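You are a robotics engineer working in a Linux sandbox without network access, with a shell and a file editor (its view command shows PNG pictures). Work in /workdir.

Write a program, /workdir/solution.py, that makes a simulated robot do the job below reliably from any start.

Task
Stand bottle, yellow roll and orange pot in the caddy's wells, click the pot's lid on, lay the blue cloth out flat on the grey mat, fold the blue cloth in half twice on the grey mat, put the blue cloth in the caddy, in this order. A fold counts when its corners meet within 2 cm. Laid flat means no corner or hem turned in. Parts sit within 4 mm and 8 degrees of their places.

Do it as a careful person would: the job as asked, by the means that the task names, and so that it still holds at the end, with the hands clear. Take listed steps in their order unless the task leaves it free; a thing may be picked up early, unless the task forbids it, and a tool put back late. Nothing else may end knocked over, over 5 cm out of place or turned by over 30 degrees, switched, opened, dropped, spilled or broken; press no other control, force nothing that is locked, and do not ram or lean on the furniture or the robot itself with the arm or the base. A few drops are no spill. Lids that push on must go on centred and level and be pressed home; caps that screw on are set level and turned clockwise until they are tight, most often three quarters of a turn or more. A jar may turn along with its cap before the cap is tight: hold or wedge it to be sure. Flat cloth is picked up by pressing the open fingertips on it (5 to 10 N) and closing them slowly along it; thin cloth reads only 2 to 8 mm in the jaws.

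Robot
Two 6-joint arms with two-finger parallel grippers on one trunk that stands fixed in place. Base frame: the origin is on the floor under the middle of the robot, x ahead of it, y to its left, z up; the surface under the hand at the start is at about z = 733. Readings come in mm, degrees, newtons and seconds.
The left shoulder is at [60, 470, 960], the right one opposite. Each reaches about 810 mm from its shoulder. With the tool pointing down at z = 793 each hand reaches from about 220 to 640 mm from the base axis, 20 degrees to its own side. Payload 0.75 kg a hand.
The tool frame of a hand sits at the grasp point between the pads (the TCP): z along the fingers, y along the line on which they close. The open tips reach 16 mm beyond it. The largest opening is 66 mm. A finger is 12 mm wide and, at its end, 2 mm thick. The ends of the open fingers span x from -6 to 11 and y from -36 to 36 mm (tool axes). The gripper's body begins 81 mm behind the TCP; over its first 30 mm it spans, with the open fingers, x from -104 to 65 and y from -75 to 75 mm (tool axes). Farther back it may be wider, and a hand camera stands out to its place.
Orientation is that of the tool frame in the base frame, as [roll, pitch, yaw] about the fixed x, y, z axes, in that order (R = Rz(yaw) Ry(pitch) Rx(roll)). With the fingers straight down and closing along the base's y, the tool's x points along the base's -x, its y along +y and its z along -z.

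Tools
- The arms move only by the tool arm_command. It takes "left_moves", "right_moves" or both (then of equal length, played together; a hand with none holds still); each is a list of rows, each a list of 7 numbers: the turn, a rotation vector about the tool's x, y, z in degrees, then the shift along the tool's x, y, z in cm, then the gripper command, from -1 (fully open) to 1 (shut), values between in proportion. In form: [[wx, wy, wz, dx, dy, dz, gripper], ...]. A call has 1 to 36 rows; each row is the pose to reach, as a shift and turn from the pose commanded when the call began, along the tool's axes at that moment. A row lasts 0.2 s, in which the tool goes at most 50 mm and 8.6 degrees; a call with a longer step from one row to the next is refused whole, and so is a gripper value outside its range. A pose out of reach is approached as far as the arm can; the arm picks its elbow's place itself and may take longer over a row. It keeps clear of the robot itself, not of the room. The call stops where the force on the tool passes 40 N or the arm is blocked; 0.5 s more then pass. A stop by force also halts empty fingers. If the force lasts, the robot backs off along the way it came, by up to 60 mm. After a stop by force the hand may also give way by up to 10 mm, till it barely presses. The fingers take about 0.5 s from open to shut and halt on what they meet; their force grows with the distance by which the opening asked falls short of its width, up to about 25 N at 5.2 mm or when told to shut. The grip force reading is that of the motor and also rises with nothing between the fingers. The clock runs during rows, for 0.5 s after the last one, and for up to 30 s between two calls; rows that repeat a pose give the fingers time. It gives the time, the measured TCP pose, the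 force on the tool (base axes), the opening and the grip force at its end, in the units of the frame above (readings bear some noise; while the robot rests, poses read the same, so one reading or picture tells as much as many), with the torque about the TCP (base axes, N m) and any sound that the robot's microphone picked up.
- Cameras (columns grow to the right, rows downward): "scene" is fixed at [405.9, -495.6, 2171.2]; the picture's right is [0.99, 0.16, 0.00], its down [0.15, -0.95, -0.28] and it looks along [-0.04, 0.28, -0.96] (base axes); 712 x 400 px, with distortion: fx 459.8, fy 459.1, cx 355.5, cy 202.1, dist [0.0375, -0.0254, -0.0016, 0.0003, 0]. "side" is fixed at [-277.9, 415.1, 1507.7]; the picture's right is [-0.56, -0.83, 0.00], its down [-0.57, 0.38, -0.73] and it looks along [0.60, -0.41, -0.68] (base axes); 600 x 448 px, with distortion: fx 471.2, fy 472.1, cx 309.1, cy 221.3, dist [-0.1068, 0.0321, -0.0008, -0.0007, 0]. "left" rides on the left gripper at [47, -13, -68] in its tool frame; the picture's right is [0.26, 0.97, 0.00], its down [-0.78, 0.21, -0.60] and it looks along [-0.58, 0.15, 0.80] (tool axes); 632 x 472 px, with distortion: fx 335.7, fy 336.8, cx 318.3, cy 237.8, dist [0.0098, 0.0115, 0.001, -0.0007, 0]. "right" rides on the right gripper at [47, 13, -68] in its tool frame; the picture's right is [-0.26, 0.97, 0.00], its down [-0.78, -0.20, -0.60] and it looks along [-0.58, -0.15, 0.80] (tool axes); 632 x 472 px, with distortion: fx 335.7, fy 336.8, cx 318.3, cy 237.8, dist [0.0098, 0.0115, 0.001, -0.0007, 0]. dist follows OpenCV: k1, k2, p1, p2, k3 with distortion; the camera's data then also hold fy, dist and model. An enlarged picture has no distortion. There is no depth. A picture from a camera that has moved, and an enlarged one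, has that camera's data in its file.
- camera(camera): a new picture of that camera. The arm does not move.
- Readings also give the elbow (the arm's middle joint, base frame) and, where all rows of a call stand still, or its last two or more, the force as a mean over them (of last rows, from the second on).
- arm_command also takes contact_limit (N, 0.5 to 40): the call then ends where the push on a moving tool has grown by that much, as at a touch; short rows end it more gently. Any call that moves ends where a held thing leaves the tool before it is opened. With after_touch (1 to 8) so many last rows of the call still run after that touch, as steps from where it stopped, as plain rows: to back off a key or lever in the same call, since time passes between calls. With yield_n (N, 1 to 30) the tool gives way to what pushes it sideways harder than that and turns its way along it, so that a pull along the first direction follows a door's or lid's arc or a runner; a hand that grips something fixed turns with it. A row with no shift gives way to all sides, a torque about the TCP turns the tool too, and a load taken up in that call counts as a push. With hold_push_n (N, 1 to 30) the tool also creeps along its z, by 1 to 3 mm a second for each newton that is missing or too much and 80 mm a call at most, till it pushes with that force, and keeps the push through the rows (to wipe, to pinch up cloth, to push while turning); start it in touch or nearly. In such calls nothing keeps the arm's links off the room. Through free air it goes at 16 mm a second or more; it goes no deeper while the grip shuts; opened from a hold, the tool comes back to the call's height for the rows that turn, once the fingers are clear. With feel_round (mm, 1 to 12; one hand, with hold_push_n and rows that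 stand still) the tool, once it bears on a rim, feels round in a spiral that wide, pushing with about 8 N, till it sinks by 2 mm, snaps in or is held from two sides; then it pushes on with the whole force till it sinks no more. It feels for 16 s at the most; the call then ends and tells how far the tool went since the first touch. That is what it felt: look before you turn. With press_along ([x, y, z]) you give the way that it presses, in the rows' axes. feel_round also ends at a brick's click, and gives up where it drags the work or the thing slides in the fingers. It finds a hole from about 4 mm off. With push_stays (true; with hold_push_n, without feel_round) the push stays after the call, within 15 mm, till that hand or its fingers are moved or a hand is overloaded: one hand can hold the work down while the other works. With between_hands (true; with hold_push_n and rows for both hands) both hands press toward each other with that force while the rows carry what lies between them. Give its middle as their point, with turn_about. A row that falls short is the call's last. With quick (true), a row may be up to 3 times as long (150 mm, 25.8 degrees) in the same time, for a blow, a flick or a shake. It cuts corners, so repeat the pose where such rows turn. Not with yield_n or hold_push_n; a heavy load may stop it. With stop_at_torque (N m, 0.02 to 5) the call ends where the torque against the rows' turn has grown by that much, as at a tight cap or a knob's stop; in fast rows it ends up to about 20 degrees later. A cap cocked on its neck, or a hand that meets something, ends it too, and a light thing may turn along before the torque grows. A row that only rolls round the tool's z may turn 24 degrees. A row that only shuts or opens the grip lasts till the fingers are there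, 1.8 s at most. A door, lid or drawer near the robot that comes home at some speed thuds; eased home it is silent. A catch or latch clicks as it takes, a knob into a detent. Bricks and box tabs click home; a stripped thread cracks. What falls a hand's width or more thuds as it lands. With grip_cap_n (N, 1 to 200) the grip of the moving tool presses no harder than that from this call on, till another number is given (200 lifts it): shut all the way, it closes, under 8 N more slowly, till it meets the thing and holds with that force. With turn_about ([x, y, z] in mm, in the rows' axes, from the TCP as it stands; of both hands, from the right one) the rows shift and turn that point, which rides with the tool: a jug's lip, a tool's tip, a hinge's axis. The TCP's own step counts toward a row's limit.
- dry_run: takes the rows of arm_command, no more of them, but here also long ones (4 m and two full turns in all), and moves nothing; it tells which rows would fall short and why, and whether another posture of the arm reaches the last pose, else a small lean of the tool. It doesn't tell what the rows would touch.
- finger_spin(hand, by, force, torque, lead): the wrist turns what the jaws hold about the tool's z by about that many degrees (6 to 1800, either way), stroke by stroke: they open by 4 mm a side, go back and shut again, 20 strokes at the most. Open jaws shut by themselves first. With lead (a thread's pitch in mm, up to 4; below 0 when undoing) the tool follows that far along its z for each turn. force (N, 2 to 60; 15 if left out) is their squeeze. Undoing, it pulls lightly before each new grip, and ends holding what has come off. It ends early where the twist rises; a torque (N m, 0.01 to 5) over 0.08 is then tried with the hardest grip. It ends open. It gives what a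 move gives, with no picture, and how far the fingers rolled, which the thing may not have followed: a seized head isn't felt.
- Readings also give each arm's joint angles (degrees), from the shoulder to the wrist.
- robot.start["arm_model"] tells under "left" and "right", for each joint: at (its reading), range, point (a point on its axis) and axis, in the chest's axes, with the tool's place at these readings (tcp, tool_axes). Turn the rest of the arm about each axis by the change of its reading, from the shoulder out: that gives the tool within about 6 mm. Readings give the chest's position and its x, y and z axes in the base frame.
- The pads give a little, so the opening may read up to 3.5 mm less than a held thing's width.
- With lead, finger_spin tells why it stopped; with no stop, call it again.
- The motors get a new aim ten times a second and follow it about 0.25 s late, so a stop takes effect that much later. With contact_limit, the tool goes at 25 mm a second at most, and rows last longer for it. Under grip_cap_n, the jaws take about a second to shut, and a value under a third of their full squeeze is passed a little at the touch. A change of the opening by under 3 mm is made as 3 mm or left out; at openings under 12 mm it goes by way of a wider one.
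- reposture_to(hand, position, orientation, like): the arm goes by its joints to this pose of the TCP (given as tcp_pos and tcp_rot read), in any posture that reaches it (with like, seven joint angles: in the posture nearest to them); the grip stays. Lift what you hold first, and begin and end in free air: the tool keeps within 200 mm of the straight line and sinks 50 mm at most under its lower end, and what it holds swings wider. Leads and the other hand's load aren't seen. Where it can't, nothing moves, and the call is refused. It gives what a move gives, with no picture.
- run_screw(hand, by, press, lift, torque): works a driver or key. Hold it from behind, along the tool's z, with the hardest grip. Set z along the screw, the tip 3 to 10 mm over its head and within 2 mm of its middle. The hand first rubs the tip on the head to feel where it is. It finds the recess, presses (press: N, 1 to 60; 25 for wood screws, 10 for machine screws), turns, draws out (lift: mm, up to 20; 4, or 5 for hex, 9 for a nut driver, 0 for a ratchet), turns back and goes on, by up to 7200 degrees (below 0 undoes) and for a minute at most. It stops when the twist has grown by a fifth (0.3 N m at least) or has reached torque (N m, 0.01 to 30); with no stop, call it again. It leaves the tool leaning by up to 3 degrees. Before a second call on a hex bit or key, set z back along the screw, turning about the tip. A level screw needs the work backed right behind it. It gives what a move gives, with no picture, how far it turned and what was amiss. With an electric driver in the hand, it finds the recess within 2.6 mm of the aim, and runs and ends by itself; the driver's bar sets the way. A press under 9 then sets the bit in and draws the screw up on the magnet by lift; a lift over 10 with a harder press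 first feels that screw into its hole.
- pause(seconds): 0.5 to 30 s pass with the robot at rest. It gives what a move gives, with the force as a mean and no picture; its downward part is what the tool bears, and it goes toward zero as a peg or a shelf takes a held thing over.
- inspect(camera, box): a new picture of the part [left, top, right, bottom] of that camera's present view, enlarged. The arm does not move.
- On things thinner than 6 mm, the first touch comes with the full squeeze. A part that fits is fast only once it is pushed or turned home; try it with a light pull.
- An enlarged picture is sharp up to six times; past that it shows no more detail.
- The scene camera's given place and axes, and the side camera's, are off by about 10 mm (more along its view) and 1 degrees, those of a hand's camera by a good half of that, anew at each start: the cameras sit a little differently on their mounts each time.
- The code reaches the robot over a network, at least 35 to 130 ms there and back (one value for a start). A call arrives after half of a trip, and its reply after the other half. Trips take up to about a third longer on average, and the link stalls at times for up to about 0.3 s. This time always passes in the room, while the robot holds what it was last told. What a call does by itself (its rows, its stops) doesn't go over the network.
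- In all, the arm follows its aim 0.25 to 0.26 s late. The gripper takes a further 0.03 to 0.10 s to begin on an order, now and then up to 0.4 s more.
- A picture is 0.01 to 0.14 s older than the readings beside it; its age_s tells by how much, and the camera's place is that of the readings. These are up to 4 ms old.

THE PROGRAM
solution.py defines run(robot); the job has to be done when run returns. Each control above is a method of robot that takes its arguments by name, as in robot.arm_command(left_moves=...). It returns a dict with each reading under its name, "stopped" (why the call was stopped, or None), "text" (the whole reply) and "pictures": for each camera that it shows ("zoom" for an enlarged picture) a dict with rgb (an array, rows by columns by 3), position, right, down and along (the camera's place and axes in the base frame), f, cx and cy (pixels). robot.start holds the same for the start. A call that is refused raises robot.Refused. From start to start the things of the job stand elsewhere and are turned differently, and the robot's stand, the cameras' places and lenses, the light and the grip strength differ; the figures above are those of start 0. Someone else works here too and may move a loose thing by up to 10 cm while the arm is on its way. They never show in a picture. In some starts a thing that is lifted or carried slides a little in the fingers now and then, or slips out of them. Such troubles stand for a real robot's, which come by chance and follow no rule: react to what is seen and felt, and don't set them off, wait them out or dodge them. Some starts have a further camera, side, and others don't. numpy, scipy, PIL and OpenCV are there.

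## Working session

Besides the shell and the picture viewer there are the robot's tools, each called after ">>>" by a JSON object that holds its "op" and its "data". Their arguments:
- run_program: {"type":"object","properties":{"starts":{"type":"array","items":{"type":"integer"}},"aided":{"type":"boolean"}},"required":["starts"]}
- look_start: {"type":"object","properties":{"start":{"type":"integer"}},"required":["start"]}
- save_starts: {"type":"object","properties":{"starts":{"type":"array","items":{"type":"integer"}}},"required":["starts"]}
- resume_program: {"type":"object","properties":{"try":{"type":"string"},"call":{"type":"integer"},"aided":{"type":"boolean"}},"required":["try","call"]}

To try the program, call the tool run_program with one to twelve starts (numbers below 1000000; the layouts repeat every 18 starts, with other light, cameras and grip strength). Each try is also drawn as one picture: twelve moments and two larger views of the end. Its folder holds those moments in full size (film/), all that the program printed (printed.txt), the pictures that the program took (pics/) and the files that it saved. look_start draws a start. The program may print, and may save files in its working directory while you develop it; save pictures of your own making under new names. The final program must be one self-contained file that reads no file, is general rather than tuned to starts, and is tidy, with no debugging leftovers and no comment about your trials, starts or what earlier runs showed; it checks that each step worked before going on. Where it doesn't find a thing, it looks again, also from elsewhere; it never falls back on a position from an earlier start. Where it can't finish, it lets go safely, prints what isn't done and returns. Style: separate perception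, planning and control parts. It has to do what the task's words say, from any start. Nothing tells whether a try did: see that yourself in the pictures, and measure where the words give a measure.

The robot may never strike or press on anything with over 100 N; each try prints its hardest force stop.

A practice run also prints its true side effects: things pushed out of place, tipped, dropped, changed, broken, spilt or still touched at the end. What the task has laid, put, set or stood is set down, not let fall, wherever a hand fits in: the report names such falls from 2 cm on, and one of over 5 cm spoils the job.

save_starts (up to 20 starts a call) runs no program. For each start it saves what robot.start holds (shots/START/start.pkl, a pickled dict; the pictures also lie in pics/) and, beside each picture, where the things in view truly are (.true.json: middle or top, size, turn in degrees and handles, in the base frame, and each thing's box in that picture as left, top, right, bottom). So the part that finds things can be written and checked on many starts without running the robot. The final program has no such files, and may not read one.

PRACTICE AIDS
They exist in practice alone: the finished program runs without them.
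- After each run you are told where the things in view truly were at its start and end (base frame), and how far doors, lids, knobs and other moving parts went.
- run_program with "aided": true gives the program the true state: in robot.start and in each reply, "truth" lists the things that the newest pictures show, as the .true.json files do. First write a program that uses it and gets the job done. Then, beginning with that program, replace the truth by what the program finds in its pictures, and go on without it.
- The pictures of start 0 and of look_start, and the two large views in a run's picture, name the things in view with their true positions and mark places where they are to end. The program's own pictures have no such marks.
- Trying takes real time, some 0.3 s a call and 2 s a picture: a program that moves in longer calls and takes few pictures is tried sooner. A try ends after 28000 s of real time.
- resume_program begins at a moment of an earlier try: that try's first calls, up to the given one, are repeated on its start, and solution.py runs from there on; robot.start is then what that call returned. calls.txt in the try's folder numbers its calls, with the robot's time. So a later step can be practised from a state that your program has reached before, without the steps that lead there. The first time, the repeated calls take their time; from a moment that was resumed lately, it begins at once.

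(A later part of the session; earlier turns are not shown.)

```bash
cd /workdir && cat src/00_head.py src/30_cloth_sight.py src/50_control.py src/60_setup.py
```

```text
"""Pack the cleaning caddy.

The bottle, the roll and the pot are stood in their wells, the lid is clicked on,
and the cloth is spread on the mat, folded twice and laid in the caddy's tray.
Lengths are in mm, angles in degrees, forces in N.
"""
import itertools
import math

import cv2
import numpy as np
from scipy import ndimage
from scipy.optimize import least_squares
from scipy.spatial.transform import Rotation

TABLE_Z = 730.0
MAT_Z = 733.0
MAT_SIDE = 370.0
TIP_REACH = 16.0
TIPS = np.array([1.1, 0.0, TIP_REACH])
PADS = np.array([1.1, 0.0, 8.0])
FULL_OPENING = 66.0
# Cuts through a finger, in tool axes: z, least and greatest x, least and greatest distance from the jaw's face.
FINGER_SECTIONS = ((TIP_REACH, -4, 6.2, 0, 2), (1, -9.3, 9.1, 0.5, 9.5), (-14, -14.5, 12, 1, 17),
                   (-30, -20.5, 15, 2, 23), (-45, -26, 18, 3, 28))


class Failure(Exception):
    """A step that could not be done."""


# =============================================================================
# Perception: the cloth's outline
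# =============================================================================

CLOTH_SIDE = 293.0
CLOTH_Z = 735.0


class Corner:
    """A point of an outline, with the ways that the outline goes on from it."""

    def __init__(self, index, point, ahead, behind):
        self.index, self.point = index, point
        self.angle = (bearing(behind) - bearing(ahead)) % 360
        self.inward = heading(bearing(ahead) + self.angle / 2)


class Cloth:
    """The cloth as it shows from above: its outline runs anticlockwise, a point every mm."""

    def __init__(self, outline):
        closed = np.concatenate([outline, outline[:1]])
        gone = np.concatenate([[0], np.cumsum(np.linalg.norm(np.diff(closed, axis=0), axis=1))])
        self.outline = np.stack([np.interp(np.arange(0, gone[-1]), gone, closed[:, k]) for k in (0, 1)], 1)
        moments = cv2.moments(self.outline.astype(np.float32))
        self.centre = np.array([moments["m10"], moments["m01"]]) / moments["m00"]
        self.spread = moments["m00"] / CLOTH_SIDE ** 2

    def depth(self, xy):
        """How far the point lies inside the outline."""
        return cv2.pointPolygonTest(self.outline.astype(np.float32), (float(xy[0]), float(xy[1])), True)

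    def entry(self, xy, way):
        """Where the line through xy enters the cloth."""
        steps = np.arange(-25.0, 40.0)
        inside = [self.depth(xy + step * way) > 0 for step in steps]
        return xy + steps[np.argmax(inside)] * way if any(inside) else xy

    def corner_at(self, index, span=30):
        near = self.outline[(index + np.arange(-span, span + 1)) % len(self.outline)]
        ahead, behind = (unit(part.mean(0) - near[span]) for part in (near[-span // 2:], near[:span // 2]))
        return Corner(index, near[span], ahead, behind)

    def corners(self, widest=135.0, span=22):
        """The outline's points, sharpest first."""
        ahead, behind = (np.roll(self.outline, shift, 0) - self.outline for shift in (-span, span))
        angles = np.degrees(np.arctan2(*behind.T[::-1]) - np.arctan2(*ahead.T[::-1])) % 360
        angles = ndimage.gaussian_filter1d(angles, 1.5, mode="wrap")
        sharpest = (angles == ndimage.minimum_filter1d(angles, span + 1, mode="wrap")) & (angles < widest)
        return sorted((self.corner_at(index) for index in np.flatnonzero(sharpest)), key=lambda corner: corner.angle)

    def between(self, first, last):
        """The outline from one corner on to another."""
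        return np.roll(self.outline, -first.index, 0)[:(last.index - first.index) % len(self.outline) + 1]

    def straight(self, corner, sense):
        """The outline from a corner on, anticlockwise for a sense of 1, as far as it runs straight."""
        points = self.outline[(corner.index + sense * np.arange(int(CLOTH_SIDE))) % len(self.outline)]
        for count in range(30, len(points), 3):
            if np.abs((points[8:count] - points[8]) @ left_of(unit(points[count] - points[8]))).max() > 4.5:
                break
        return points[:count - 6]

    def farthest_from(self, point):
        return self.corner_at(np.linalg.norm(self.outline - point, axis=1).argmax())

    def line_near(self, start, end, within):
        """A point and the direction of the straight line that best fits the outline beside a stretch."""
        along, offsets = unit(end - start), self.outline - start
        beside = (np.abs(offsets @ along - norm(end - start) / 2) < norm(end - start) / 2)
        beside &= np.abs(offsets @ left_of(along)) < within
        if beside.sum() < 10:
            return start, along
        line = cv2.fitLine(self.outline[beside].astype(np.float32), cv2.DIST_HUBER, 1.5, 0.01, 0.01).ravel()
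        return line[2:].astype(float), line[:2] * np.sign(line[:2] @ along)


def crossing(first, second):
    (a, along_a), (b, along_b) = first, second
    slant = along_a @ left_of(along_b)
    return a + along_a * ((b - a) @ left_of(along_b)) / slant if abs(slant) > 0.1 else (a + b) / 2


class Quad:
    """Four straight sides fitted to an outline; the corners run anticlockwise from the near right one."""

    def __init__(self, cloth):
        self.cloth = cloth
        box = cv2.boxPoints(cv2.minAreaRect(cloth.outline.astype(np.float32))).astype(float)
        corners = np.array(sorted(box, key=lambda corner: (bearing(corner - box.mean(0)) + 180) % 360))
        self.corners = np.roll(corners, -corners.sum(1).argmin(), 0)
        for within in (45, 25, 15):
            lines = [cloth.line_near(a + 0.12 * (b - a), b + 0.12 * (a - b), within)
                     for a, b in map(self.side, range(4))]
            self.corners = np.array([crossing(lines[k - 1], lines[k]) for k in range(4)])
        self.corners = np.array([self._sharpened(k) for k in range(4)])
        self.lengths = np.array([norm(b - a) for a, b in map(self.side, range(4))])
        ways = [bearing(b - a) for a, b in map(self.side, range(4))]
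        self.skew = max(abs(wrap(ways[k] - ways[k - 1] - 90)) for k in range(4))
        self.blunt = np.array([-cloth.depth(corner) for corner in self.corners])
        self.waviness = max(abs(cloth.depth(point)) for k in range(4) for point in np.linspace(*self.side(k), 21)[2:-2])

    def side(self, k):
        """Side 0 is the right one, 1 the far one, 2 the left one and 3 the near one."""
        return self.corners[k % 4], self.corners[(k + 1) % 4]

    def _sharpened(self, k):
        """The corner where the ends of its two sides would meet, unless a part of it is missing."""
        corner = self.corners[k]
        ways = [unit(self.corners[(k + step) % 4] - corner) for step in (1, -1)]
        nearer = crossing(*[self.cloth.line_near(corner + 22 * way, corner + 75 * way, 15) for way in ways])
        return nearer if norm(nearer - corner) < 9 else corner


def cloth_field(view):
    """An image that is over 1 on the blue cloth, in light and shade alike."""
    image = balanced(view)
    return (image[..., 2] - image[..., 0]) / (image[..., 2] + 0.04) * (colour_field(view, "blue") > 0.3) / 0.36


def find_corner(view, near, ahead, outward, z=CLOTH_Z):
    """How far a corner's hem lies ahead of the point and its side outward of it; nan for what doesn't show."""
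    steps = np.arange(-45.0, 45.0, 0.5)
    pixels = view.project(at_height(near + steps[:, None, None] * ahead + steps[:, None] * outward, z))
    shown = view.shows(pixels)
    blue = ndimage.binary_opening(shown & (sample(cloth_field(view), pixels) > 1), iterations=2)

    def border(blue, shown, start, end):
        last = len(steps) - 1 - blue[::-1].argmax(0)
        bare = shown[np.minimum(last + 4, len(steps) - 1), np.arange(len(steps))] & (last < len(steps) - 4)
        good = blue.any(0) & bare & (steps > start) & (steps < end)
        return float(np.median(steps[last[good]])) if good.sum() > 6 else np.nan

    side = border(blue.T, shown.T, -12, 12)
    hem = border(blue, shown, np.nan_to_num(side) - 40, np.nan_to_num(side) - 6)
    return np.array([hem, border(blue.T, shown.T, hem - 13, hem - 3)])


def cloth_share(view, points):
    """The share of the points that the picture shows on blue cloth."""
    pixels = view.project(points)
    shown = view.shows(pixels)
    return float((sample(cloth_field(view), pixels)[shown] > 1).mean()) if shown.any() else 0.0


def find_cloth(view, low, high, z=CLOTH_Z):
    """The largest blue patch of the part of the plan, or None."""
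    plan, grid = plan_image(view, cloth_field(view), low, high, 1.0, z)
    patches, count = ndimage.label(ndimage.binary_opening(plan > 1, iterations=2))
    sizes = np.bincount(patches.ravel(), minlength=2)[1:]
    if sizes.max() < 0.08 * CLOTH_SIDE ** 2:
        return None
    patch = ndimage.binary_dilation(patches == sizes.argmax() + 1, iterations=3, mask=plan > 1)
    fine = cv2.resize(cv2.GaussianBlur(patch.astype(np.float32), (0, 0), 1.0), None, fx=3, fy=3)
    contours = cv2.findContours((fine > 0.45).astype(np.uint8), cv2.RETR_EXTERNAL, cv2.CHAIN_APPROX_NONE)[0]
    outline = grid[0, 0] + (max(contours, key=len)[:, 0, ::-1] - 1) / 3
    outline = ndimage.gaussian_filter1d(outline, 2.0, axis=0, mode="wrap")
    return Cloth(outline if cv2.contourArea(outline.astype(np.float32), True) > 0 else outline[::-1])


# =============================================================================
# Control: arms and cameras
# =============================================================================

class Arm:
    """What is known of one arm: its model, its last readings and what it was last told."""

    def __init__(self, name, start):
        self.name, self.side = name, 1 if name == "left" else -1
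        chest = frame(start["chest position"], np.array(start["chest axes"], float).T)
        self.kinematics = Kinematics(start["arm_model"][name], chest)
        self.read(start)
        self.start_afresh(self.read_pose)
        self.aim_opening = min(self.opening, FULL_OPENING)
        self.mount = inverse(self.read_pose) @ given_pose(start["pictures"][name])

    def read(self, reply):
        axes = Rotation.from_euler("xyz", reply[self.name + "_tcp_rot"], degrees=True).as_matrix()
        self.read_pose = frame(reply[self.name + "_tcp_pos"], axes)
        self.joints = np.array(reply[self.name + "_joint angles"], float)[Kinematics.JOINTS]
        self.opening = float(reply[self.name + "_gripper_width"])
        self.force = np.array(reply.get(self.name + "_mean force", reply[self.name + "_wrist_force"]), float)

    @property
    def pose(self):
        return self.kinematics.true_pose(self.read_pose, self.joints)

    @property
    def position(self):
        return self.pose[:3, 3]

    @property
    def tips(self):
        return apply(self.pose, TIPS)

    def start_afresh(self, command):
        """The motors have been given a new aim by something else than rows."""
        self.command, self.aim = command, self.pose
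        self.drive, self.bias = np.zeros(6), np.zeros(6)

    def next_command(self, pose):
        """The command that takes the tool on to the pose, each joint led by what friction holds it back."""
        solve = self.kinematics.solve
        self.drive = np.clip(self.drive + wrap(solve(pose) - solve(self.aim)) / 0.12, -1, 1)
        self.aim = pose
        lever = norm(self.kinematics.shoulder_to_wrist(pose)[:2])
        friction = np.array([0.24, 0.08 + 0.001 * lever, 0.3, 0.12, 0.04, 0.26])
        return self.kinematics.motor_pose(pose, self.drive * friction + self.bias)

    def learn_sag(self):
        """In free air, what the tool lacks of its aim is added to the commands to come."""
        error = wrap(self.kinematics.solve(self.aim) - self.kinematics.solve(self.pose))
        self.bias, self.aim = np.clip(self.bias + error, -2.5, 2.5), self.pose

    def forget_creep(self):
        """In free air again, after the tool has crept on by itself to keep up a push."""
        self.aim, self.bias = self.pose, np.zeros(6)
        self.command = self.next_command(self.aim)

    def between(self, start, end, share):
        """A pose on the straight way, turning the way that keeps the wrist within its range."""
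        (yaw0, lean0), (yaw1, lean1) = yaw_and_lean(start), yaw_and_lean(end)
        yaw0, yaw1 = (self.unwound(yaw, pose) for yaw, pose in ((yaw0, start), (yaw1, end)))
        return hand_pose(start[:3, 3] + share * (end[:3, 3] - start[:3, 3]),
                         yaw0 + share * (yaw1 - yaw0), lean0 + share * (lean1 - lean0))

    def unwound(self, yaw, pose):
        azimuth = self.kinematics.azimuth(pose[:3, 3] - self.kinematics.hand * pose[:3, 2])
        return azimuth + wrap(yaw - azimuth)


class Rig:
    """The robot's controls, in true poses of the base frame."""

    ROWS = 36

    def __init__(self, robot):
        self.robot = robot
        self.left, self.right = Arm("left", robot.start), Arm("right", robot.start)
        self.arms = (self.left, self.right)
        self.fixed_views = {name: View(picture) for name, picture in robot.start["pictures"].items()
                            if name in ("scene", "side")}
        self.heard = ""

    def other(self, arm):
        return self.right if arm is self.left else self.left

    def _take(self, reply):
        self.reply = reply
        self.heard += " ".join(line for line in reply["text"].lower().splitlines() if line.startswith("heard"))
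        for arm in self.arms:
            arm.read(reply)
        return reply

    def play(self, tracks, pressing=False, **options):
        """Play rows of (pose, opening) for each arm; False if the robot cut them short."""
        rows = self._within_row_limits({arm: [(arm.next_command(pose), opening) for pose, opening in track]
                                        for arm, track in tracks.items()})
        for first in range(0, len(next(iter(rows.values()))), self.ROWS):
            parts = {arm: commands[first:first + self.ROWS] for arm, commands in rows.items()}
            moves = {arm.name + "_moves": [self._row(arm.command, *row) for row in part] for arm, part in parts.items()}
            reply = self._take(self.robot.arm_command(**moves, **options))
            for arm, part in parts.items():
                arm.command, arm.aim_opening = part[-1]
            if reply["stopped"] or "out of reach" in reply["text"]:
                for arm in tracks:
                    arm.start_afresh(arm.read_pose)
                return False
        if not pressing and "hold_push_n" not in options:
            for arm in tracks:
                arm.learn_sag()
        return True

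    @staticmethod
    def _within_row_limits(rows):
        short = {arm: [] for arm in rows}
        for k in range(len(next(iter(rows.values())))):
            steps = {arm: (rows[arm][k - 1][0] if k else arm.command, *rows[arm][k]) for arm in rows}
            count = max(1, math.ceil(max(max(np.divide(pose_gap(a, b), (48.0, 8.3))) for a, b, _ in steps.values())))
            for arm, (a, b, opening) in steps.items():
                short[arm] += [(blend(a, b, (n + 1) / count), opening) for n in range(count)]
        return short

    def reposture(self, arm, pose):
        """Go to the pose by the joints, ending elbow up with the wrist unflipped."""
        command = arm.kinematics.motor_pose(pose)
        like = np.insert(arm.kinematics.solve(pose), 2, 0.0)
        angles = Rotation.from_matrix(command[:3, :3]).as_euler("xyz", degrees=True)
        self._take(self.robot.reposture_to(hand=arm.name, position=command[:3, 3].tolist(),
                                           orientation=angles.tolist(), like=like.tolist()))
        arm.start_afresh(command)

    @staticmethod
    def _row(origin, command, opening):
        step = inverse(origin) @ command
        grip = float(np.clip(1 - 2 * opening / FULL_OPENING, -1, 1))
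        return [*map(float, rotation_vector(step[:3, :3])), *map(float, step[:3, 3] / 10), grip]

    def move(self, ways, speed=200.0, opening=None, rest=0, **options):
        """Move arms together along straight lines through equally many poses each."""
        ways = {arm: [arm.aim] + (way if isinstance(way, list) else [way]) for arm, way in ways.items()}
        tracks = {arm: [] for arm in ways}
        for leg in range(len(next(iter(ways.values()))) - 1):
            rows = 0
            for arm, way in ways.items():
                start, end = way[leg], way[leg + 1]
                quarters = [arm.between(start, end, share) for share in np.linspace(0, 1, 5)]
                distance, angle = 4 * np.max([pose_gap(a, b) for a, b in zip(quarters, quarters[1:])], 0)
                rows = max(rows, math.ceil(distance / (0.2 * speed) - 1e-6), math.ceil(angle / 7.0 - 1e-3))
            for arm, way in ways.items():
                width = arm.aim_opening if opening is None else opening
                tracks[arm] += [(arm.between(way[leg], way[leg + 1], (k + 1) / rows), width) for k in range(rows)]
        for arm, way in ways.items():
            tracks[arm] += [(way[-1], arm.aim_opening if opening is None else opening)] * (rest + (not tracks[arm]))
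        return self.play(tracks, **options)

    def settle(self, goals, tolerance=1.0, tries=4):
        """Work off what friction and sag leave between the tools and their goals."""
        for _ in range(tries):
            ways = {arm: goal for arm, goal in goals.items()
                    if max(np.divide(pose_gap(arm.pose, goal), (1.0, 0.6))) > tolerance}
            if not ways or not self.move(ways, speed=60, rest=2):
                break

    def go(self, arm, way, tolerance=None, **options):
        done = self.move({arm: way}, **options)
        if done and tolerance:
            self.settle({arm: way[-1] if isinstance(way, list) else way}, tolerance)
        return done

    def travel(self, goals, height=905.0, **options):
        """Take the tools to their goals over the top of all that stands on the table."""
        ways = {}
        for arm, goal in goals.items():
            ends = [within_reach(arm, shifted(pose, UP * max(0.0, height - pose[2, 3]))) for pose in (arm.aim, goal)]
            ways[arm] = ends + [goal]
        return self.move(ways, **options)

    def touch_down(self, poses, push):
        """Set the fingertips on the work where the poses have them, and press."""
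        hover = {arm: shifted(pose, 16 * UP) for arm, pose in poses.items()}
        self.move(hover, rest=1)
        self.settle(hover, 1.5)
        self.move({arm: shifted(pose, 5 * UP) for arm, pose in poses.items()}, speed=40, pressing=True)
        self.play({arm: [(arm.aim, arm.aim_opening)] * 8 for arm in poses}, hold_push_n=push)

    def lift_off(self, poses):
        """End a push by going to the poses."""
        self.move(poses, speed=60, rest=1, pressing=True)
        for arm in poses:
            arm.forget_creep()

    def set_opening(self, arms, opening, rows=1, **options):
        """Bring the jaws to the opening, over so many rows."""
        return self.play({arm: [(arm.aim, width) for width in np.linspace(arm.aim_opening, opening, rows + 1)[1:]]
                          for arm in arms}, **options)

    def pause(self, seconds):
        self._take(self.robot.pause(seconds=seconds))

    def hand_view(self, arm):
        view = View(self.robot.camera(camera=arm.name)["pictures"][arm.name], arm.pose @ arm.mount)
        hide_fingers(view, arm.pose, arm.opening)
        return view

    def glimpse(self, arm):
        picture = self.robot.camera(camera=arm.name)["pictures"][arm.name]
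        return Glimpse(View(picture), arm.read_pose, arm.joints, arm.opening)

    def overview(self, camera="scene"):
        return View(self.robot.camera(camera=camera)["pictures"][camera], self.fixed_views[camera].pose)

    def close_up(self, points, camera="scene"):
        """An enlarged picture from a fixed camera of the part that holds the points."""
        whole = self.fixed_views[camera]
        pixels = whole.project(points)
        low = np.clip(pixels.min(0) - 3, 0, whole.size - 20)
        high = np.clip(pixels.max(0) + 3, low + 20, whole.size)
        reply = self.robot.inspect(camera=camera, box=[int(v) for v in (*low, *high)])
        return View(reply["pictures"]["zoom"], whole.pose)


# =============================================================================
# Control: getting ready
# =============================================================================

def park_pose(arm):
    """Folded back over the robot's own stand, out of the fixed cameras' way."""
    return hand_pose([150.0, arm.side * 215.0, 1010.0], -arm.side * 75.0)


def park(rig, arms=None):
    goals = {arm: park_pose(arm) for arm in arms or rig.arms if pose_gap(arm.aim, park_pose(arm))[0] > 30}
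    if goals:
        rig.travel(goals)


def gauge_poses(arm, mat):
    """Poses, as varied as the work's, from which the hand's camera sees the mat's edges."""
    poses = []
    for x, y, z, yaw, lean, towards in ((-150, 150, 985, 0, 0, 0), (-70, 200, 930, -75, 5, 0),
                                        (-30, 120, 880, -115, 25, -20), (-10, 40, 950, 0, 30, 10),
                                        (-90, 10, 900, 75, 15, -20), (-140, 60, 850, 35, 0, 0)):
        position = at_height(mat.point(x, arm.side * y), z)
        azimuth = arm.kinematics.azimuth(position)
        pose = hand_pose(position, azimuth + arm.side * yaw, lean * heading(azimuth + arm.side * towards))
        while arm.kinematics.slack(pose) < 25:
            pose = shifted(pose, at_height(-10 * heading(azimuth), 0))
        poses.append(pose)
    return poses


def calibrate(rig):
    """Find the mat, and gauge both arms and the fixed cameras on it."""
    park(rig)
    mat = find_mat(rig.overview())
    if mat is None:
        raise Failure("the grey mat was not found")
    gauges = []
    for arm in rig.arms:
        glimpses = []
        for pose in gauge_poses(arm, mat):
            rig.go(arm, pose, speed=200, opening=FULL_OPENING, rest=2)
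            glimpses.append(rig.glimpse(arm))
        park(rig, [arm])
        gauges.append(ArmGauge(arm.kinematics, arm.mount, glimpses))
    mounts, mat, shares = fit_arms(gauges, mat)
    if min(shares) < 0.5:
        raise Failure("the arms could not be gauged on the mat")
    for arm, mount in zip(rig.arms, mounts):
        arm.mount, arm.aim = mount, arm.pose
    for camera, whole in list(rig.fixed_views.items()):
        view = rig.close_up(np.concatenate([mat.corners + d for d in at_height(rectangle(35, 35), 0)]), camera)
        rough = find_mat(view)
        fit = rough and fit_fixed_camera(view, rough, 40.0)
        if fit:
            whole.pose = mat.pose @ inverse(fit[1].pose) @ fit[0]
        elif camera == "scene":
            raise Failure("the scene camera could not be gauged on the mat")
        else:
            del rig.fixed_views[camera]
    return mat
```

```bash
cd /workdir && cat dev/multi.py dev/cw.py dev/hooks.py dev/e72.py; cat seq.sh sp.sh dev/crop.py montage.py
```

```text
exec(open('/workdir/dev/cw.py').read())
import json
_run=run; _cal=calibrate; TURNS=12; ROUNDS=3
def rec(kind,**k):
    with open('rec.jsonl','a') as f: f.write(json.dumps(dict(kind=kind,n=SHOT['rig'].robot.n,round=SHOT.get('round'),**{a:np.asarray(b).round(1).tolist() if isinstance(b,np.ndarray) else b for a,b in k.items()}))+'\n')
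def run(robot):
    robot=Spy(robot); g=globals(); t0=time.time()
    def cal(rig):
        mat=_cal(rig); watch_cloth(rig,mat); SHOT['rig']=rig; SHOT['M']=mat; return mat
    g['calibrate']=cal
    TC=lambda: true_corners(SHOT['rig'],SHOT['M'])[0]
    def look_rec(w,kind,**k):
        q=Quad(w.look()); rec(kind,C=TC(),quad=q.corners,view=SHOT['name'],blunt=q.blunt,wav=float(q.waviness),**k); return q
    old=Fold.aim_again
    def aim(s,cloth):
        was=s.target.copy(); old(s,cloth); log('     aim',(s.target-was).round().tolist()); os.remove('a_%s.png'%SHOT['name'])
        rec('drawn',C=TC(),target=s.target,tips=np.array([a.tips for a in SHOT['rig'].arms]),open=[a.opening for a in SHOT['rig'].arms])
    Fold.aim_again=aim
    wrap_log(None,'find_corner',lambda r,v,*a:save_view(v,'c_%03d'%robot.n))
    wrap_log(ClothWork,'_follow',lambda r,w,f,bar:(robot.n,r.tolist(),f.lifts))
    rel=ClothHands.release
    def release(h,arms,along,*a):
        f=SHOT.pop('fold',None)
        if f:
            c=f.target.mean(0); hw=norm(f.target[0]-f.target[1])/2+35
            C=plan_shot(h.rig,SHOT['M'],c-(180,hw),c+(40,hw),'held'); rec('held',C=C,target=f.target,tips=np.array([a.tips for a in arms]),lifts=f.lifts,layers=f.layers,view='w_%03d'%robot.n)
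        rel(h,arms,along,*a)
    ClothHands.release=release
    fo=ClothWork._fold
    def _fold(w,f): SHOT['fold']=f; return fo(w,f)
    ClothWork._fold=_fold
    def folded(w,sides):
        kind={(HALF_SIDE,CLOTH_SIDE):'fold1',(CLOTH_SIDE,HALF_SIDE):'turned'}.get(sides,'fold2')
        q=look_rec(w,kind); C=TC(); d=np.sort([norm(a-b) for a,b in itertools.combinations(C,2)]); gap=d[-1] if kind=='fold2' else d[1]
        log('RESULT',kind,'%.0f'%gap,'judged',is_folded(q,sides)); return q if gap<(35 if kind=='fold2' else 26) else None
    ClothWork._folded=folded
    st=ClothHands.stow
    def stow(h,s):
        def T(tag): h.rig.robot.camera(camera='scene'); rec(tag,C=TC(),tips=s.pinch.arm.tips,way=s.way)
        if h.carry(s.way_over(),speed=120):
            T('hanging'); h.carry(s.way_in(),speed=70,pressing=True); T('in')
        h.release([s.pinch.arm],heading(s.way),4.0); T('let')
    ClothHands.stow=stow
    def pack(w):
        for n in range(ROUNDS):
            SHOT['round']=n; SHOT['folding']=0; keep_state(w.rig,w.table,'heap%d'%n); q=w.spread(TURNS); keep_state(w.rig,w.table,'flat%d'%n); SHOT['folding']=1
            end=uncovered_end(q); rec('flat',C=TC(),quad=q.corners,end=end,view=SHOT['name']); q=w.fold_twice(q,end)
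            if q:
                keep_state(w.rig,w.table,'folded%d'%n); r=w.stow(q,end); q=look_rec(w,'stowed',caddy=w.table.caddy.pose,ok=bool(r))
                log('RESULT stow %.0f'%max(norm(a-b) for a,b in itertools.combinations(TC(),2)),r,'overhang %.0f'%overhang(q.cloth,w.table.caddy))
            if time.time()-t0>2300: break
    ClothWork.pack=pack
    pc=pack_caddy
    def pk(*a):
        try: pc(*a)
        except Exception:
            import traceback; log(traceback.format_exc()); raise
    g['pack_caddy']=pk
    _run(robot); log('END',robot.n,round(time.time()-t0))
def true_corners(rig, mat):
    c = rig.robot.thing('blue cloth') if rig.robot.truth else None
    if not c: return None, None
    m = SHOT.setdefault('mat', None) or rig.robot.thing('grey mat') or next((t for t in rig.robot.start['truth'] if t['name'] == 'grey mat'), None)
    SHOT['mat'] = m
    if not m: return np.array(c['own_corners']), c['lies_open']
    return apply(mat.pose @ inverse(plan_pose(m['top'], 0)), c['own_corners']), c['lies_open']
SHOT = {}
def watch_cloth(rig, mat):
    g = globals(); g['print'] = lambda *a: log(rig.robot.n, *a); n = itertools.count(); old = find_cloth
    def fc(view, low, high, *a, **k):
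        r = old(view, low, high, *a, **k)
        if high[1] - low[1] > 700 and r: SHOT['wide'] = view; return r
        name = '%03d' % rig.robot.n; save_view(view, 'v_' + name); SHOT['name'] = name
        lo, hi = np.array([215, mat.centre[1]-230]), np.array([mat.centre[0]+225, mat.centre[1]+470]); P = plan_grid(lo, hi, 1.0); im = 0
        for v in (SHOT.get('wide', view), view):
            px = v.project(at_height(P, 735)).astype(np.float32); part = cv2.remap(v.rgb, px[...,0], px[...,1], cv2.INTER_CUBIC)
            im = np.where(v.inside(px)[..., None], part, im)
        im = np.ascontiguousarray(im[::-1, ::-1, ::-1]).clip(0,255).astype(np.uint8); U = lambda q: (int(hi[1]-q[1]), int(hi[0]-q[0])); SHOT['U'] = U
        C, op = true_corners(rig, mat)
        if C is not None:
            for k_, q in enumerate(C):
                u = U(view.on_plane(view.project(q), 735)); cv2.circle(im, u, 2, (0,0,255), -1); cv2.putText(im, 'ABCD'[k_], (u[0]+4,u[1]-4), 0, .6, (0,0,255), 2)
        if mat.centre[1] > -900 and r is not None and r.outline[:,1].max() < mat.centre[1]+225:
            im = im[:, 245:]; U0 = U; SHOT['U'] = lambda q: (U0(q)[0]-245, U0(q)[1]); im = np.ascontiguousarray(im)
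        SHOT['im'] = im; cv2.imwrite('a_' + name + '.png', im)
        t = ''
        if r:
            q = Quad(r); t = 'spread %.2f diam %.0f' % (r.spread, np.linalg.norm(r.outline[::3,None]-r.outline[::3],axis=2).max())
            if r.spread > .75 or SHOT.get('folding'): t += ' len %s skew %.0f blunt %s wav %.1f c %s' % (q.lengths.round(), q.skew, q.blunt, q.waviness, (q.corners.mean(0)-mat.centre).round())
        if C is not None and SHOT.get('folding'): t += ' gaps %s' % np.array([norm(a-b) for a, b in itertools.combinations(C, 2)]).round()
        log('LOOK', name, op, t, *([C.astype(int).tolist()] if SHOT.get('folding') and C is not None else []))
        return r
    g['find_cloth'] = fc
    def mark(pinches):
        if 'im' not in SHOT: return
        for p in pinches:
            j = p.jaws; a, b = (SHOT['U'](j.middle(j.opening) + s*j.way*j.opening/2) for s in (1, -1)); cv2.line(SHOT['im'], a, b, (0,255,255) if p.arm.side > 0 else (0,255,0), 2)
        cv2.imwrite('a_' + SHOT['name'] + '.png', SHOT['im'])
    def pn(r, h, ps):
        mark(ps); return ['%s y%d l%d -> %.1f' % (p.arm.name[0], wrap(p.yaw), p.lean, p.arm.opening) for p in ps]
    wrap_log(None, 'cloth_share', lambda r, v, *a: (save_view(v, 'p_%03d' % rig.robot.n), '%.2f' % r)[1:])
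    wrap_log(ClothHands, '_pinch', pn)
    wrap_log(SpreadPlanner, 'plan', lambda r, s, *a: (r.kind, len(r.pinches), r.along.round(), 'stalled', s.stalled))
    wrap_log(ClothHands, 'stretch', lambda r, h, bar, *a: ('%.0f' % bar.length,) if a[-1] else None)
    wrap_log(ClothHands, 'carry', lambda r, h, *a: None if r else ('LOST', rig.left.opening, rig.right.opening))
def resume(robot, path):
    rig, more = load_state(robot, path); mat = Mat(*more['mat']); table = Table(rig, mat); table.caddy = Caddy(more['caddy'], PARTS)
    watch_cloth(rig, mat); return rig, mat, table, ClothWork(rig, table)
def keep_state(rig, table, name): save_state(rig, name, mat=(table.mat.centre, table.mat.yaw), caddy=table.caddy.pose)
def side_shot(rig, name, pts, cam='side'):
    if cam in rig.fixed_views: save_view(rig.close_up(pts, cam), 'a_%03d' % rig.robot.n + name)
def near_shot(rig, p, r=100, name='s', cam='side'):
    side_shot(rig, name, box_points((p[0]-r,p[0]+r),(p[1]-r,p[1]+r),(max(p[2]-r*1.4,733),p[2]+r/4),1000), cam)
def counter(name):
    p = '/workdir/dev/' + name + '.count'; k = int(open(p).read()) if os.path.exists(p) else 0; open(p, 'w').write(str(k+1)); return k

def hshot(rig, arm, tag=''):
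    v = rig.hand_view(arm); cv2.imwrite('a_%03d%s.png' % (rig.robot.n, tag), v.rgb[60:330, 110:530, ::-1].astype(np.uint8))
def tc(work, tag):
    work.rig.robot.camera(camera='scene'); C = true_corners(work.rig, work.mat)[0]; log('   ', tag, C.round().astype(int).tolist())
def quiet_look(work):
    f, SHOT['folding'] = SHOT.get('folding'), 0; q = Quad(work.look()); SHOT['folding'] = f; os.remove('a_%s.png' % SHOT['name']); return q
def watch_folds(work, shots=1):
    rig = work.rig; old = Fold.aim_again
    def aim(s, cloth):
        was = s.target.copy(); old(s, cloth); log('     aim', (s.target - was).round().tolist(), '->', s.target.round().tolist())
        if shots < 2: os.remove('a_%s.png' % SHOT['name'])
        if shots > 1: near_shot(rig, (rig.left.tips + rig.right.tips) / 2, 170, 'm')
    Fold.aim_again = aim
    wrap_log(None, 'find_corner', lambda r, v, *a: save_view(v, 'c_%03d' % rig.robot.n))
    wrap_log(ClothWork, '_follow', lambda r, w, f, bar: (rig.robot.n, r.tolist(), 'lifts', f.lifts, 'tgt', f.target.round().tolist(), 'tips', [a.tips.round().tolist() for a in bar.arms]))
def rebase(rig):
    for a in rig.arms: rig.reposture(a, park_pose(a))
def tray_shot(work,tag='t'):
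    rig=work.rig; c=work.table.caddy.point(TRAY_CENTRE); P=box_points((c[0]-130,c[0]+130),(c[1]-130,c[1]+130),(735,770),1000)
    side_shot(rig,tag,P,'scene'); C=true_corners(rig,work.mat)[0]; log('TRAY',np.array([norm(a-b) for a, b in itertools.combinations(C, 2)]).round(),(apply(inverse(work.table.caddy.pose),C)-(0,-35,0)).round().tolist())
def tipshot(rig, arm, tag=''):
    v = rig.fixed_views['scene']; r = rig.robot.inspect(camera=arm.name, box=[218, 95, 418, 245]); im = r['pictures']['zoom']['rgb'][..., ::-1].astype(np.uint8)
    im = cv2.resize((255*(im/255.)**.7).astype(np.uint8), (400, 300), interpolation=cv2.INTER_AREA); cv2.putText(im, tag, (5, 290), 0, .7, (0, 0, 255), 2); cv2.imwrite('t_%03d.png' % rig.robot.n, im)

def plan_shot(rig,mat,lo,hi,tag,name=None):
    v=rig.close_up(box_points((lo[0],hi[0]),(lo[1],hi[1]),(735,735),1000)); P=plan_grid(lo,hi,.6); px=v.project(at_height(P,738)).astype(np.float32)
    save_view(v,'w_%03d'%rig.robot.n)
    im=np.ascontiguousarray(cv2.remap(v.rgb,px[...,0],px[...,1],cv2.INTER_CUBIC)[::-1,::-1,::-1]).clip(0,255).astype(np.uint8)
    C=true_corners(rig,mat)[0]
    for q in ([] if C is None else C):
        q=v.on_plane(v.project(q),738); cv2.circle(im,(int((hi[1]-q[1])/.6),int((hi[0]-q[0])/.6)),2,(0,0,255),-1)
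    cv2.putText(im,tag,(5,im.shape[0]-8),0,.6,(0,0,255),2); cv2.imwrite('t_%03d.png'%rig.robot.n,im); return C

import pickle, time, os, builtins
np.set_printoptions(precision=1, suppress=True, linewidth=170)
_log = None
def log(*a):
    global _log
    if _log is None: _log = open('log.txt', 'w')
    builtins.print(*a, file=_log, flush=True)
class Spy:
    def __init__(s, robot, start=None):
        s._r = robot; s.start = start or robot.start; s.Refused = robot.Refused; s.truth = robot.start.get('truth'); s.n = 0; s.t0 = time.time(); s.rec = []
    def __getattr__(s, name):
        f = getattr(s._r, name)
        def g(**k):
            r = f(**k); s.n += 1; s.last = r; s.rec.append((name, k, {a: b for a, b in r.items() if a not in ('pictures', 'truth')}))
            if r.get('truth'): s.truth = r['truth']
            pass
            extra = [l for l in r['text'].splitlines() if name not in ('camera', 'inspect', 'dry_run') and not l.startswith(('time', 'left_', 'right_', 'chest', 'left joints', 'right joints', 'stops so far'))]
            if extra: log('   [text]', s.n, extra)
            return r
        return g
    def thing(s, name):
        t = [t for t in s.truth if t['name'] == name]
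        return t[0] if t else None
def save_state(rig, name='state', **more):
    robot, rig.robot = rig.robot, None
    st = dict(arms=[(a.kinematics.joint_offsets, a.kinematics.base_offset, a.mount, a.command, a.aim_opening, a.aim, a.drive, a.bias) for a in rig.arms],
              fixed={k: v.pose for k, v in rig.fixed_views.items()}, start=robot.start, n=robot.n, more=more)
    rig.robot = robot
    pickle.dump(st, open(name + '.pkl', 'wb')); log('saved', name, 'at call', robot.n, 'real', round(time.time() - robot.t0))
def load_state(robot, path):
    st = pickle.load(open(path, 'rb')); now = robot.start
    spy = Spy(robot, st['start']); spy.n = st['n']; rig = Rig(spy)
    for a, v in zip(rig.arms, st['arms']):
        a.kinematics.joint_offsets, a.kinematics.base_offset, a.mount, a.command, a.aim_opening, a.aim, a.drive, a.bias = v
    for k in list(rig.fixed_views):
        if k in st['fixed']: rig.fixed_views[k].pose = st['fixed'][k]
        else: del rig.fixed_views[k]
    rig.pause(0.5)
    return rig, st['more']
def save_view(view, name):
    cv2.imwrite(name + '.png', view.rgb[..., ::-1].astype(np.uint8))
    pickle.dump({k: v for k, v in view.__dict__.items() if k in ('focal', 'centre', 'distortion', 'pose', 'size', 'hidden')}, open(name + '.view', 'wb'))
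def corners(rig, mat):
    """true cloth corners in the program's frame"""
    rig.close_up(at_height(np.array([[230,-300],[720,-300],[720,480],[230,480.]]),733))
    c = rig.robot.thing('blue cloth'); m = [t for t in rig.robot.start['truth'] if t['name'] == 'grey mat'][0]
    return apply(mat.pose @ inverse(plan_pose(m['top'], 0)), c['own_corners']), c['lies_open']
def reach_pose(arm, p, closing, slack=15, prefer=None):
    best = None
    for yaw in (closing - 90, closing + 90):
        for lean in range(0, 46, 3):
            for sg in (1,):
                T = hand_pose(p, yaw, sg * lean * heading(yaw))
                if arm.kinematics.reaches(T, slack):
                    cost = lean + 0.1 * abs(wrap(yaw - (arm.kinematics.azimuth(p) if prefer is None else prefer)))
                    if best is None or cost < best[0]: best = (cost, T)
def air_pose(arm, p, yaw=None, least=0, slack=15):
    az = arm.kinematics.azimuth(p)
    for lean in range(least, 100, 2):
        T = hand_pose(p, az if yaw is None else yaw, lean * heading(az))
        if arm.kinematics.reaches(T, slack): return T
    raise Failure('no air pose %s' % p)
def tip_pose(T):
    return shifted(T, -TIP_REACH * T[:3, 2])
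def st(arm): return (arm.name, 'tip', apply(arm.pose, [0, 0, 16]), 'F', arm.force, 'open', arm.opening)
def pinch(rig, spots, opening=40, depth=9, rows=6, tag=None):
    Ts = {}
    for a, (p, closing) in spots.items():
        T = reach_pose(a, at_height(p, 749), closing); Ts[a] = tip_pose(frame(at_height(p, 733), T[:3, :3]))
    rig.move({a: [shifted(a.aim, UP * max(0, 830 - a.aim[2, 3])), shifted(T, UP * 90), shifted(T, UP * 22)] for a, T in Ts.items()}, opening=opening)
    rig.settle({a: shifted(T, UP * 22) for a, T in Ts.items()}, 1.5)
    rig.move({a: shifted(a.aim, -UP * (22 + depth)) for a, T in Ts.items()}, speed=50)
    for a in Ts:
        log('  pressed', st(a), 'want', spots[a][0], 'lean', norm(yaw_and_lean(Ts[a])[1]))
        if tag: save_view(rig.hand_view(a), tag + '0' + a.name)
    rig.set_opening(list(Ts), 0, rows=rows)
    rig.move({a: shifted(T, UP * 40) for a, T in Ts.items()}, speed=80)
    for a in Ts:
        log('  lifted', st(a))
        if tag: save_view(rig.hand_view(a), tag + '1' + a.name)
    return Ts
def down_pose(arm, p, yaw=None, slack=15):
    az = arm.kinematics.azimuth(p)
    for lean in range(0, 100, 2):
        T = tip_pose(hand_pose(p, az if yaw is None else yaw, lean * heading(az)))
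        if arm.kinematics.reaches(T, slack): return T
    raise Failure('no pose %s' % p)
def shot(rig, mat, name, pad=30):
    save_view(rig.close_up(np.concatenate([mat.corners + d for d in at_height(rectangle(pad, pad), 0)])), name)
def trace(rig, save=True):
    """log prints and fits, and save every hand view"""
    g = globals(); g['print'] = lambda *a: log(rig.robot.n, *a)
    old = rig.hand_view
    def hv(arm):
        v = old(arm)
        if save: save_view(v, 'h%03d' % rig.robot.n)
        return v
    rig.hand_view = hv
def wrap_log(owner, name, fmt):
    g = globals(); old = g[name] if owner is None else getattr(owner, name)
    def f(*a, **k):
        r = old(*a, **k); t = fmt(r, *a)
        if t is not None: log('     .' + name, *t)
        return r
    if owner is None: g[name] = f
    else: setattr(owner, name, f)
exec(open('/workdir/dev/multi.py').read())
def pack_caddy(rig,undone):
    SHOT['rig']=rig; rebase(rig); SHOT['work'].pack()
_multi=run
def run(robot):
    rig,mat,table,work=resume(robot,'/workdir/runs/078_start40/flat0.pkl'); SHOT['M']=mat; SHOT['work']=work; g=globals(); g['ROUNDS']=1
    g['Spy']=lambda r:rig.robot; g['Rig']=lambda r:rig
    _multi(robot)
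# one line per run: spread values and turns
for d in runs/$1_start*; do echo -n "${d#*start}: "; bash sp.sh $d | python3 -c "
import sys,re
o=[]
for l in sys.stdin:
    m=re.match(r'(\d+) \S+/(\d\.\d+)',l.strip())
    if m:
        k=re.search(r'>(\S+)',l); o.append(m.group(2)[1:]+(k.group(1).replace('side','S').replace('slan','sl').replace('tip','t') if k else '')+('!' if 'LOST' in l else ''))
print(' '.join(o))"; echo "    $(grep -h -E 'Stopped|packed' $d/log.txt | cut -c1-70) $(tail -n1 $d/log.txt)"; done
# compact spreading log of one run: sp.sh dir [from] [to]
python3 - "$@" <<'P'
import sys,re
L=open(sys.argv[1]+'/log.txt').read().splitlines(); out=[]; 
for l in L:
    l=re.sub(r'\s+',' ',l.strip()); l=re.sub(r'\.([ \],])',r'\1',l)
    if l.startswith('LOOK'):
        m=re.match(r'LOOK (\d+) (\S+) spread (\S+) diam (\d+)(.*)',l)
        if not m: out.append(l); continue
        t=m.group(5); t=re.sub(r' \[\[.*','',t); t=re.sub(r'(\d)\.\d',r'\1',t).replace('[ ','[').replace('blunt ','b').replace('skew ','sk').replace('wav ','w').replace('len ','')
        out.append('%s %s/%s%s'%(m.group(1),m.group(2),m.group(3),t or ' d'+m.group(4)))
    elif out and l.startswith('.plan'): out[-1]+=' >'+l.split()[1][:4]+('' if 'side' not in l else '+' if '[1' in l or '[ 1' in l else '-')
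    elif out and l.startswith('._pinch'): out[-1]+=' ('+','.join(m[0]+m[1] for m in re.findall(r'([lr])\d y\S+ l\S+ -> (\S+)',l))+')'
    elif out and l.startswith('.stretch'): out[-1]+=' s'+l.split()[1]
    elif out and 'LOST' in l: out[-1]+=' LOST'
    elif out and 'text' in l: out[-1]+=' T'
a=int(sys.argv[2]) if len(sys.argv)>2 else 0; b=int(sys.argv[3]) if len(sys.argv)>3 else 9999
print('\n'.join(o for o in out if a<=int(o.split()[0] if o[0].isdigit() else o.split()[1])<=b))
P
# crop.py cols width RUN_S:NNN ... : cloth crops of a_ pictures
import sys,cv2,numpy as np
sys.path.insert(0,'/workdir')
from montage import montage
ims=[]
for a in sys.argv[3:]:
    r,ns=a.split(':'); r=r.replace('_','_start')
    for n in ns.split(','):
        im=cv2.imread('/workdir/runs/%s/a_%s.png'%(r,n)); f=im.astype(int); b=((f[...,0]-f[...,2]>45)&(f[...,0]-f[...,1]>18)).astype(np.uint8); b=cv2.erode(b,np.ones((7,7)))
        k,lab,st,_=cv2.connectedComponentsWithStats(b); ys,xs=np.nonzero(lab==1+st[1:,4].argmax())
        q=int(max(np.ptp(ys),np.ptp(xs))/2+28); im=cv2.getRectSubPix(im,(2*q,2*q),((xs.min()+xs.max())/2,(ys.min()+ys.max())/2)); im=cv2.resize(im,(400,400),interpolation=cv2.INTER_CUBIC)
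        cv2.putText(im,'%s:%s'%(r[9:],n),(150,200),0,.7,(255,255,255),2); ims.append(im)
montage(ims,'/workdir/pics/m.png',int(sys.argv[1]),int(sys.argv[2]))
import sys,cv2,numpy as np
def montage(paths,out,cols=3,w=None,labels=True):
    ims=[cv2.imread(p) if isinstance(p,str) else p for p in paths]
    if w: ims=[cv2.resize(im,(w,int(im.shape[0]*w/im.shape[1])),interpolation=cv2.INTER_AREA) for im in ims]
    H=max(i.shape[0] for i in ims);W=max(i.shape[1] for i in ims)
    rows=(len(ims)+cols-1)//cols
    g=np.zeros((rows*H,cols*W,3),np.uint8)
    for k,im in enumerate(ims):
        r,c=divmod(k,cols); im=im.copy()
        if labels and isinstance(paths[k],str): cv2.putText(im,paths[k].split('/')[-1][:-4],(3,14),0,0.5,(0,0,255),1,cv2.LINE_AA)
        g[r*H:r*H+im.shape[0],c*W:c*W+im.shape[1]]=im
    cv2.imwrite(out,g)
if __name__=='__main__':
    montage(sys.argv[4:],sys.argv[1],int(sys.argv[2]),int(sys.argv[3]) or None)
```

```bash
cd /workdir && cat runs/096_start40/rec.jsonl | cut -c1-420; cat runs/096_start40/log.txt | cut -c1-250; cat dev/e68.py
```

```text
{"kind": "flat", "n": 493, "round": 0, "C": [[594.9, -227.0, 734.0], [592.1, 63.0, 740.0], [302.0, 72.2, 738.0], [300.9, -224.8, 734.0]], "quad": [[299.7, -224.9], [595.7, -227.3], [593.5, 61.3], [298.3, 68.7]], "end": 1, "view": "493"}
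{"kind": "drawn", "n": 504, "round": 0, "C": [[454.9, -221.9, 734.0], [446.0, 70.1, 741.0], [247.0, 70.8, 885.0], [247.8, -216.2, 877.0]], "target": [[445.3, 68.8], [454.7, -220.2]], "tips": [[245.7, 55.2, 875.8], [246.8, -203.2, 873.8]], "open": [1.5, 1.5]}
{"kind": "held", "n": 511, "round": 0, "C": [[461.9, -224.8, 734.0], [447.0, 69.1, 739.0], [431.0, 68.0, 751.0], [438.8, -214.0, 744.0]], "target": [[445.4, 66.8], [461.8, -222.9]], "tips": [[429.3, 54.0, 741.1], [438.8, -202.2, 741.3]], "lifts": [0.0, 0.0], "layers": 1, "view": "w_511"}
{"kind": "fold1", "n": 516, "round": 0, "C": [[461.9, -225.8, 734.0], [448.0, 70.1, 734.0], [444.0, 69.1, 736.0], [448.8, -219.9, 739.0]], "quad": [[315.8, -233.9], [463.1, -225.1], [446.5, 68.8], [299.2, 67.8]], "view": "516", "blunt": [3.4, 2.5, 0.5, 2.5], "wav": 1.2867553084454937}
{"kind": "turned", "n": 530, "round": 0, "C": [[294.9, -67.9, 734.0], [590.0, -94.0, 734.0], [590.0, -91.0, 736.0], [301.8, -55.8, 738.0]], "quad": [[294.9, -68.9], [589.3, -93.8], [608.0, 51.7], [309.9, 79.0]], "view": "530", "blunt": [1.8, 0.4, 1.7, 2.2], "wav": 1.232687335744869}
saved heap0 at call 490 real 3
LOOK 493 0.98 spread 1.01 diam 417 len [296. 289. 295. 294.] skew 2 blunt [2.3 2.3 0.6 2. ] wav 3.6 c [ 15. -14.]
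saved flat0 at call 493 real 6
     ._pinch l y-89 l4 -> 1.5 r y90 l0 -> 1.5
LOOK 504 0.72 spread 0.38 diam 313 len [116. 290. 106. 295.] skew 3 blunt [1.  2.7 0.2 0.1] wav 1.8 c [-36.  -9.] gaps [292. 389. 252. 246. 374. 287.] [[454, -221, 734], [446, 70, 741], [246, 70, 885], [247, -216, 877]]
     aim [[-5.0, 5.0], [2.0, 5.0]]
     ._follow 507 [[0.0, -1.0], [0.5, 0.0]] [0. 0.]
     ._follow 510 [[0.0, -1.0], [6.5, 3.0]] [0. 0.]
LOOK 516 0.52 spread 0.51 diam 332 len [148. 294. 147. 302.] skew 3 blunt [3.4 2.5 0.5 2.5] wav 1.3 c [-51. -14.] gaps [296. 295.  15.   5. 290. 289.] [[461, -225, 734], [448, 70, 734], [444, 69, 736], [448, -219, 739]]
RESULT fold1 15 judged True
LOOK 530 0.51 spread 0.51 diam 333 len [296. 147. 299. 149.] skew 2 blunt [1.8 0.4 1.7 2.2] wav 1.2 c [19. 59.] gaps [296. 296.  14.   4. 291. 290.] [[294, -67, 734], [590, -93, 734], [590, -90, 736], [301, -55, 738]]
RESULT turned 14 judged True
     ._pinch l y84 l-20 -> 2.7 r y-95 l-8 -> 1.1
     .cloth_share 0.71
LOOK 544 0.51 spread 0.50 diam 325 len [294. 146. 292. 151.] skew 2 blunt [7.8 0.7 1.5 7.3] wav 5.2 c [19. 64.] gaps [294. 293.  13.   4. 287. 286.] [[296, -54, 734], [588, -93, 734], [588, -89, 736], [303, -57, 744]]
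     ._pinch l y82 l-20 -> 2.3 r y-97 l-4 -> 1.5
     .cloth_share 0.65
LOOK 559 0.49 spread 0.49 diam 326 len [296. 147. 278. 153.] skew 8 blunt [12.1  0.8  1.3  2. ] wav 7.5 c [21. 64.] gaps [294. 294.  16.   4. 285. 285.] [[294, -49, 734], [586, -93, 734], [586, -90, 736], [303, -52, 747]]
559 The caddy is packed
END 559 153
exec(open('/workdir/dev/cw.py').read())
def sched(j,h0,h1,a=1,b=8):
    j.roll=lambda w:min(13.0,math.degrees(math.atan2(np.interp(j.depth-w,(a,b),(h0,h1)),w+2)))
def run(robot):
    rig,mat,table,work=resume(robot,'/workdir/runs/078_start40/flat0.pkl'); rebase(rig); ob=table.obstacles(); H=work.hands; a=rig.right
    v=counter('e68')%2
    sets=[((1.45,1.45,22),(1.45,1.45,16),(2.5,0,22),(1.45,1.45,30)),((2.5,-1,18),(1.45,1.45,26),(0.7,0.7,22),(2.5,0,30))][v]
    for k,(h0,h1,d) in enumerate(sets):
        q=quiet_look(work)
        if k==0:
            A,B=q.side(3)[::-1]; al=unit(B-A); pt=A+17*al; face=bearing(al)+180
        else:
            A,B=q.side(0); al=unit(B-A); pt=A+(20+65*k)*al; face=90
        j=hem_jaws(q.cloth,pt,al,2,d)[0][1]; sched(j,h0,h1)
        p=plan_pinches(a,[(0,j)],face,ob)[0][1]
        def show(tag):
            tipshot(rig,a,'h%.1f>%.1f d%d %s %.1f'%(h0,h1,d,tag,a.opening)); rig.robot.camera(camera='scene'); C=true_corners(rig,mat)[0]
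            fs=[apply(a.pose,[1.1,s*(a.opening/2+1),16])-at_height(j.anchor,733) for s in (1,-1)]; fs=sorted([np.array([x[:2]@j.way,x[2]]) for x in fs],key=lambda x:x[0])
            log(h0,h1,d,tag,a.opening,'outer',fs[0],'inner',fs[1],*([C[[0,3]].round().astype(int).tolist()] if k==0 else []))
        rig.travel({a:p.pose(CLOTH_Z+40)},height=880,opening=j.opening); rig.touch_down({a:p.pose()},8.)
        ws=np.linspace(a.opening,0,int(a.opening/3.3)+1)[1:]
        rig.play({a:[(p.closing_pose(w),w) for w in ws[ws>d-11]]},hold_push_n=8.); show('mid')
        for _ in range(2):
            if rig.play({a:[(p.closing_pose(w),w) for w in ws[ws<=d-11]]},hold_push_n=8.): break
        rig.lift_off({a:shifted(p.pose(CLOTH_Z+42,0),at_height(22*p.jaws.way,0))}); show('up'); H.put_back(p)
    work.look()
```

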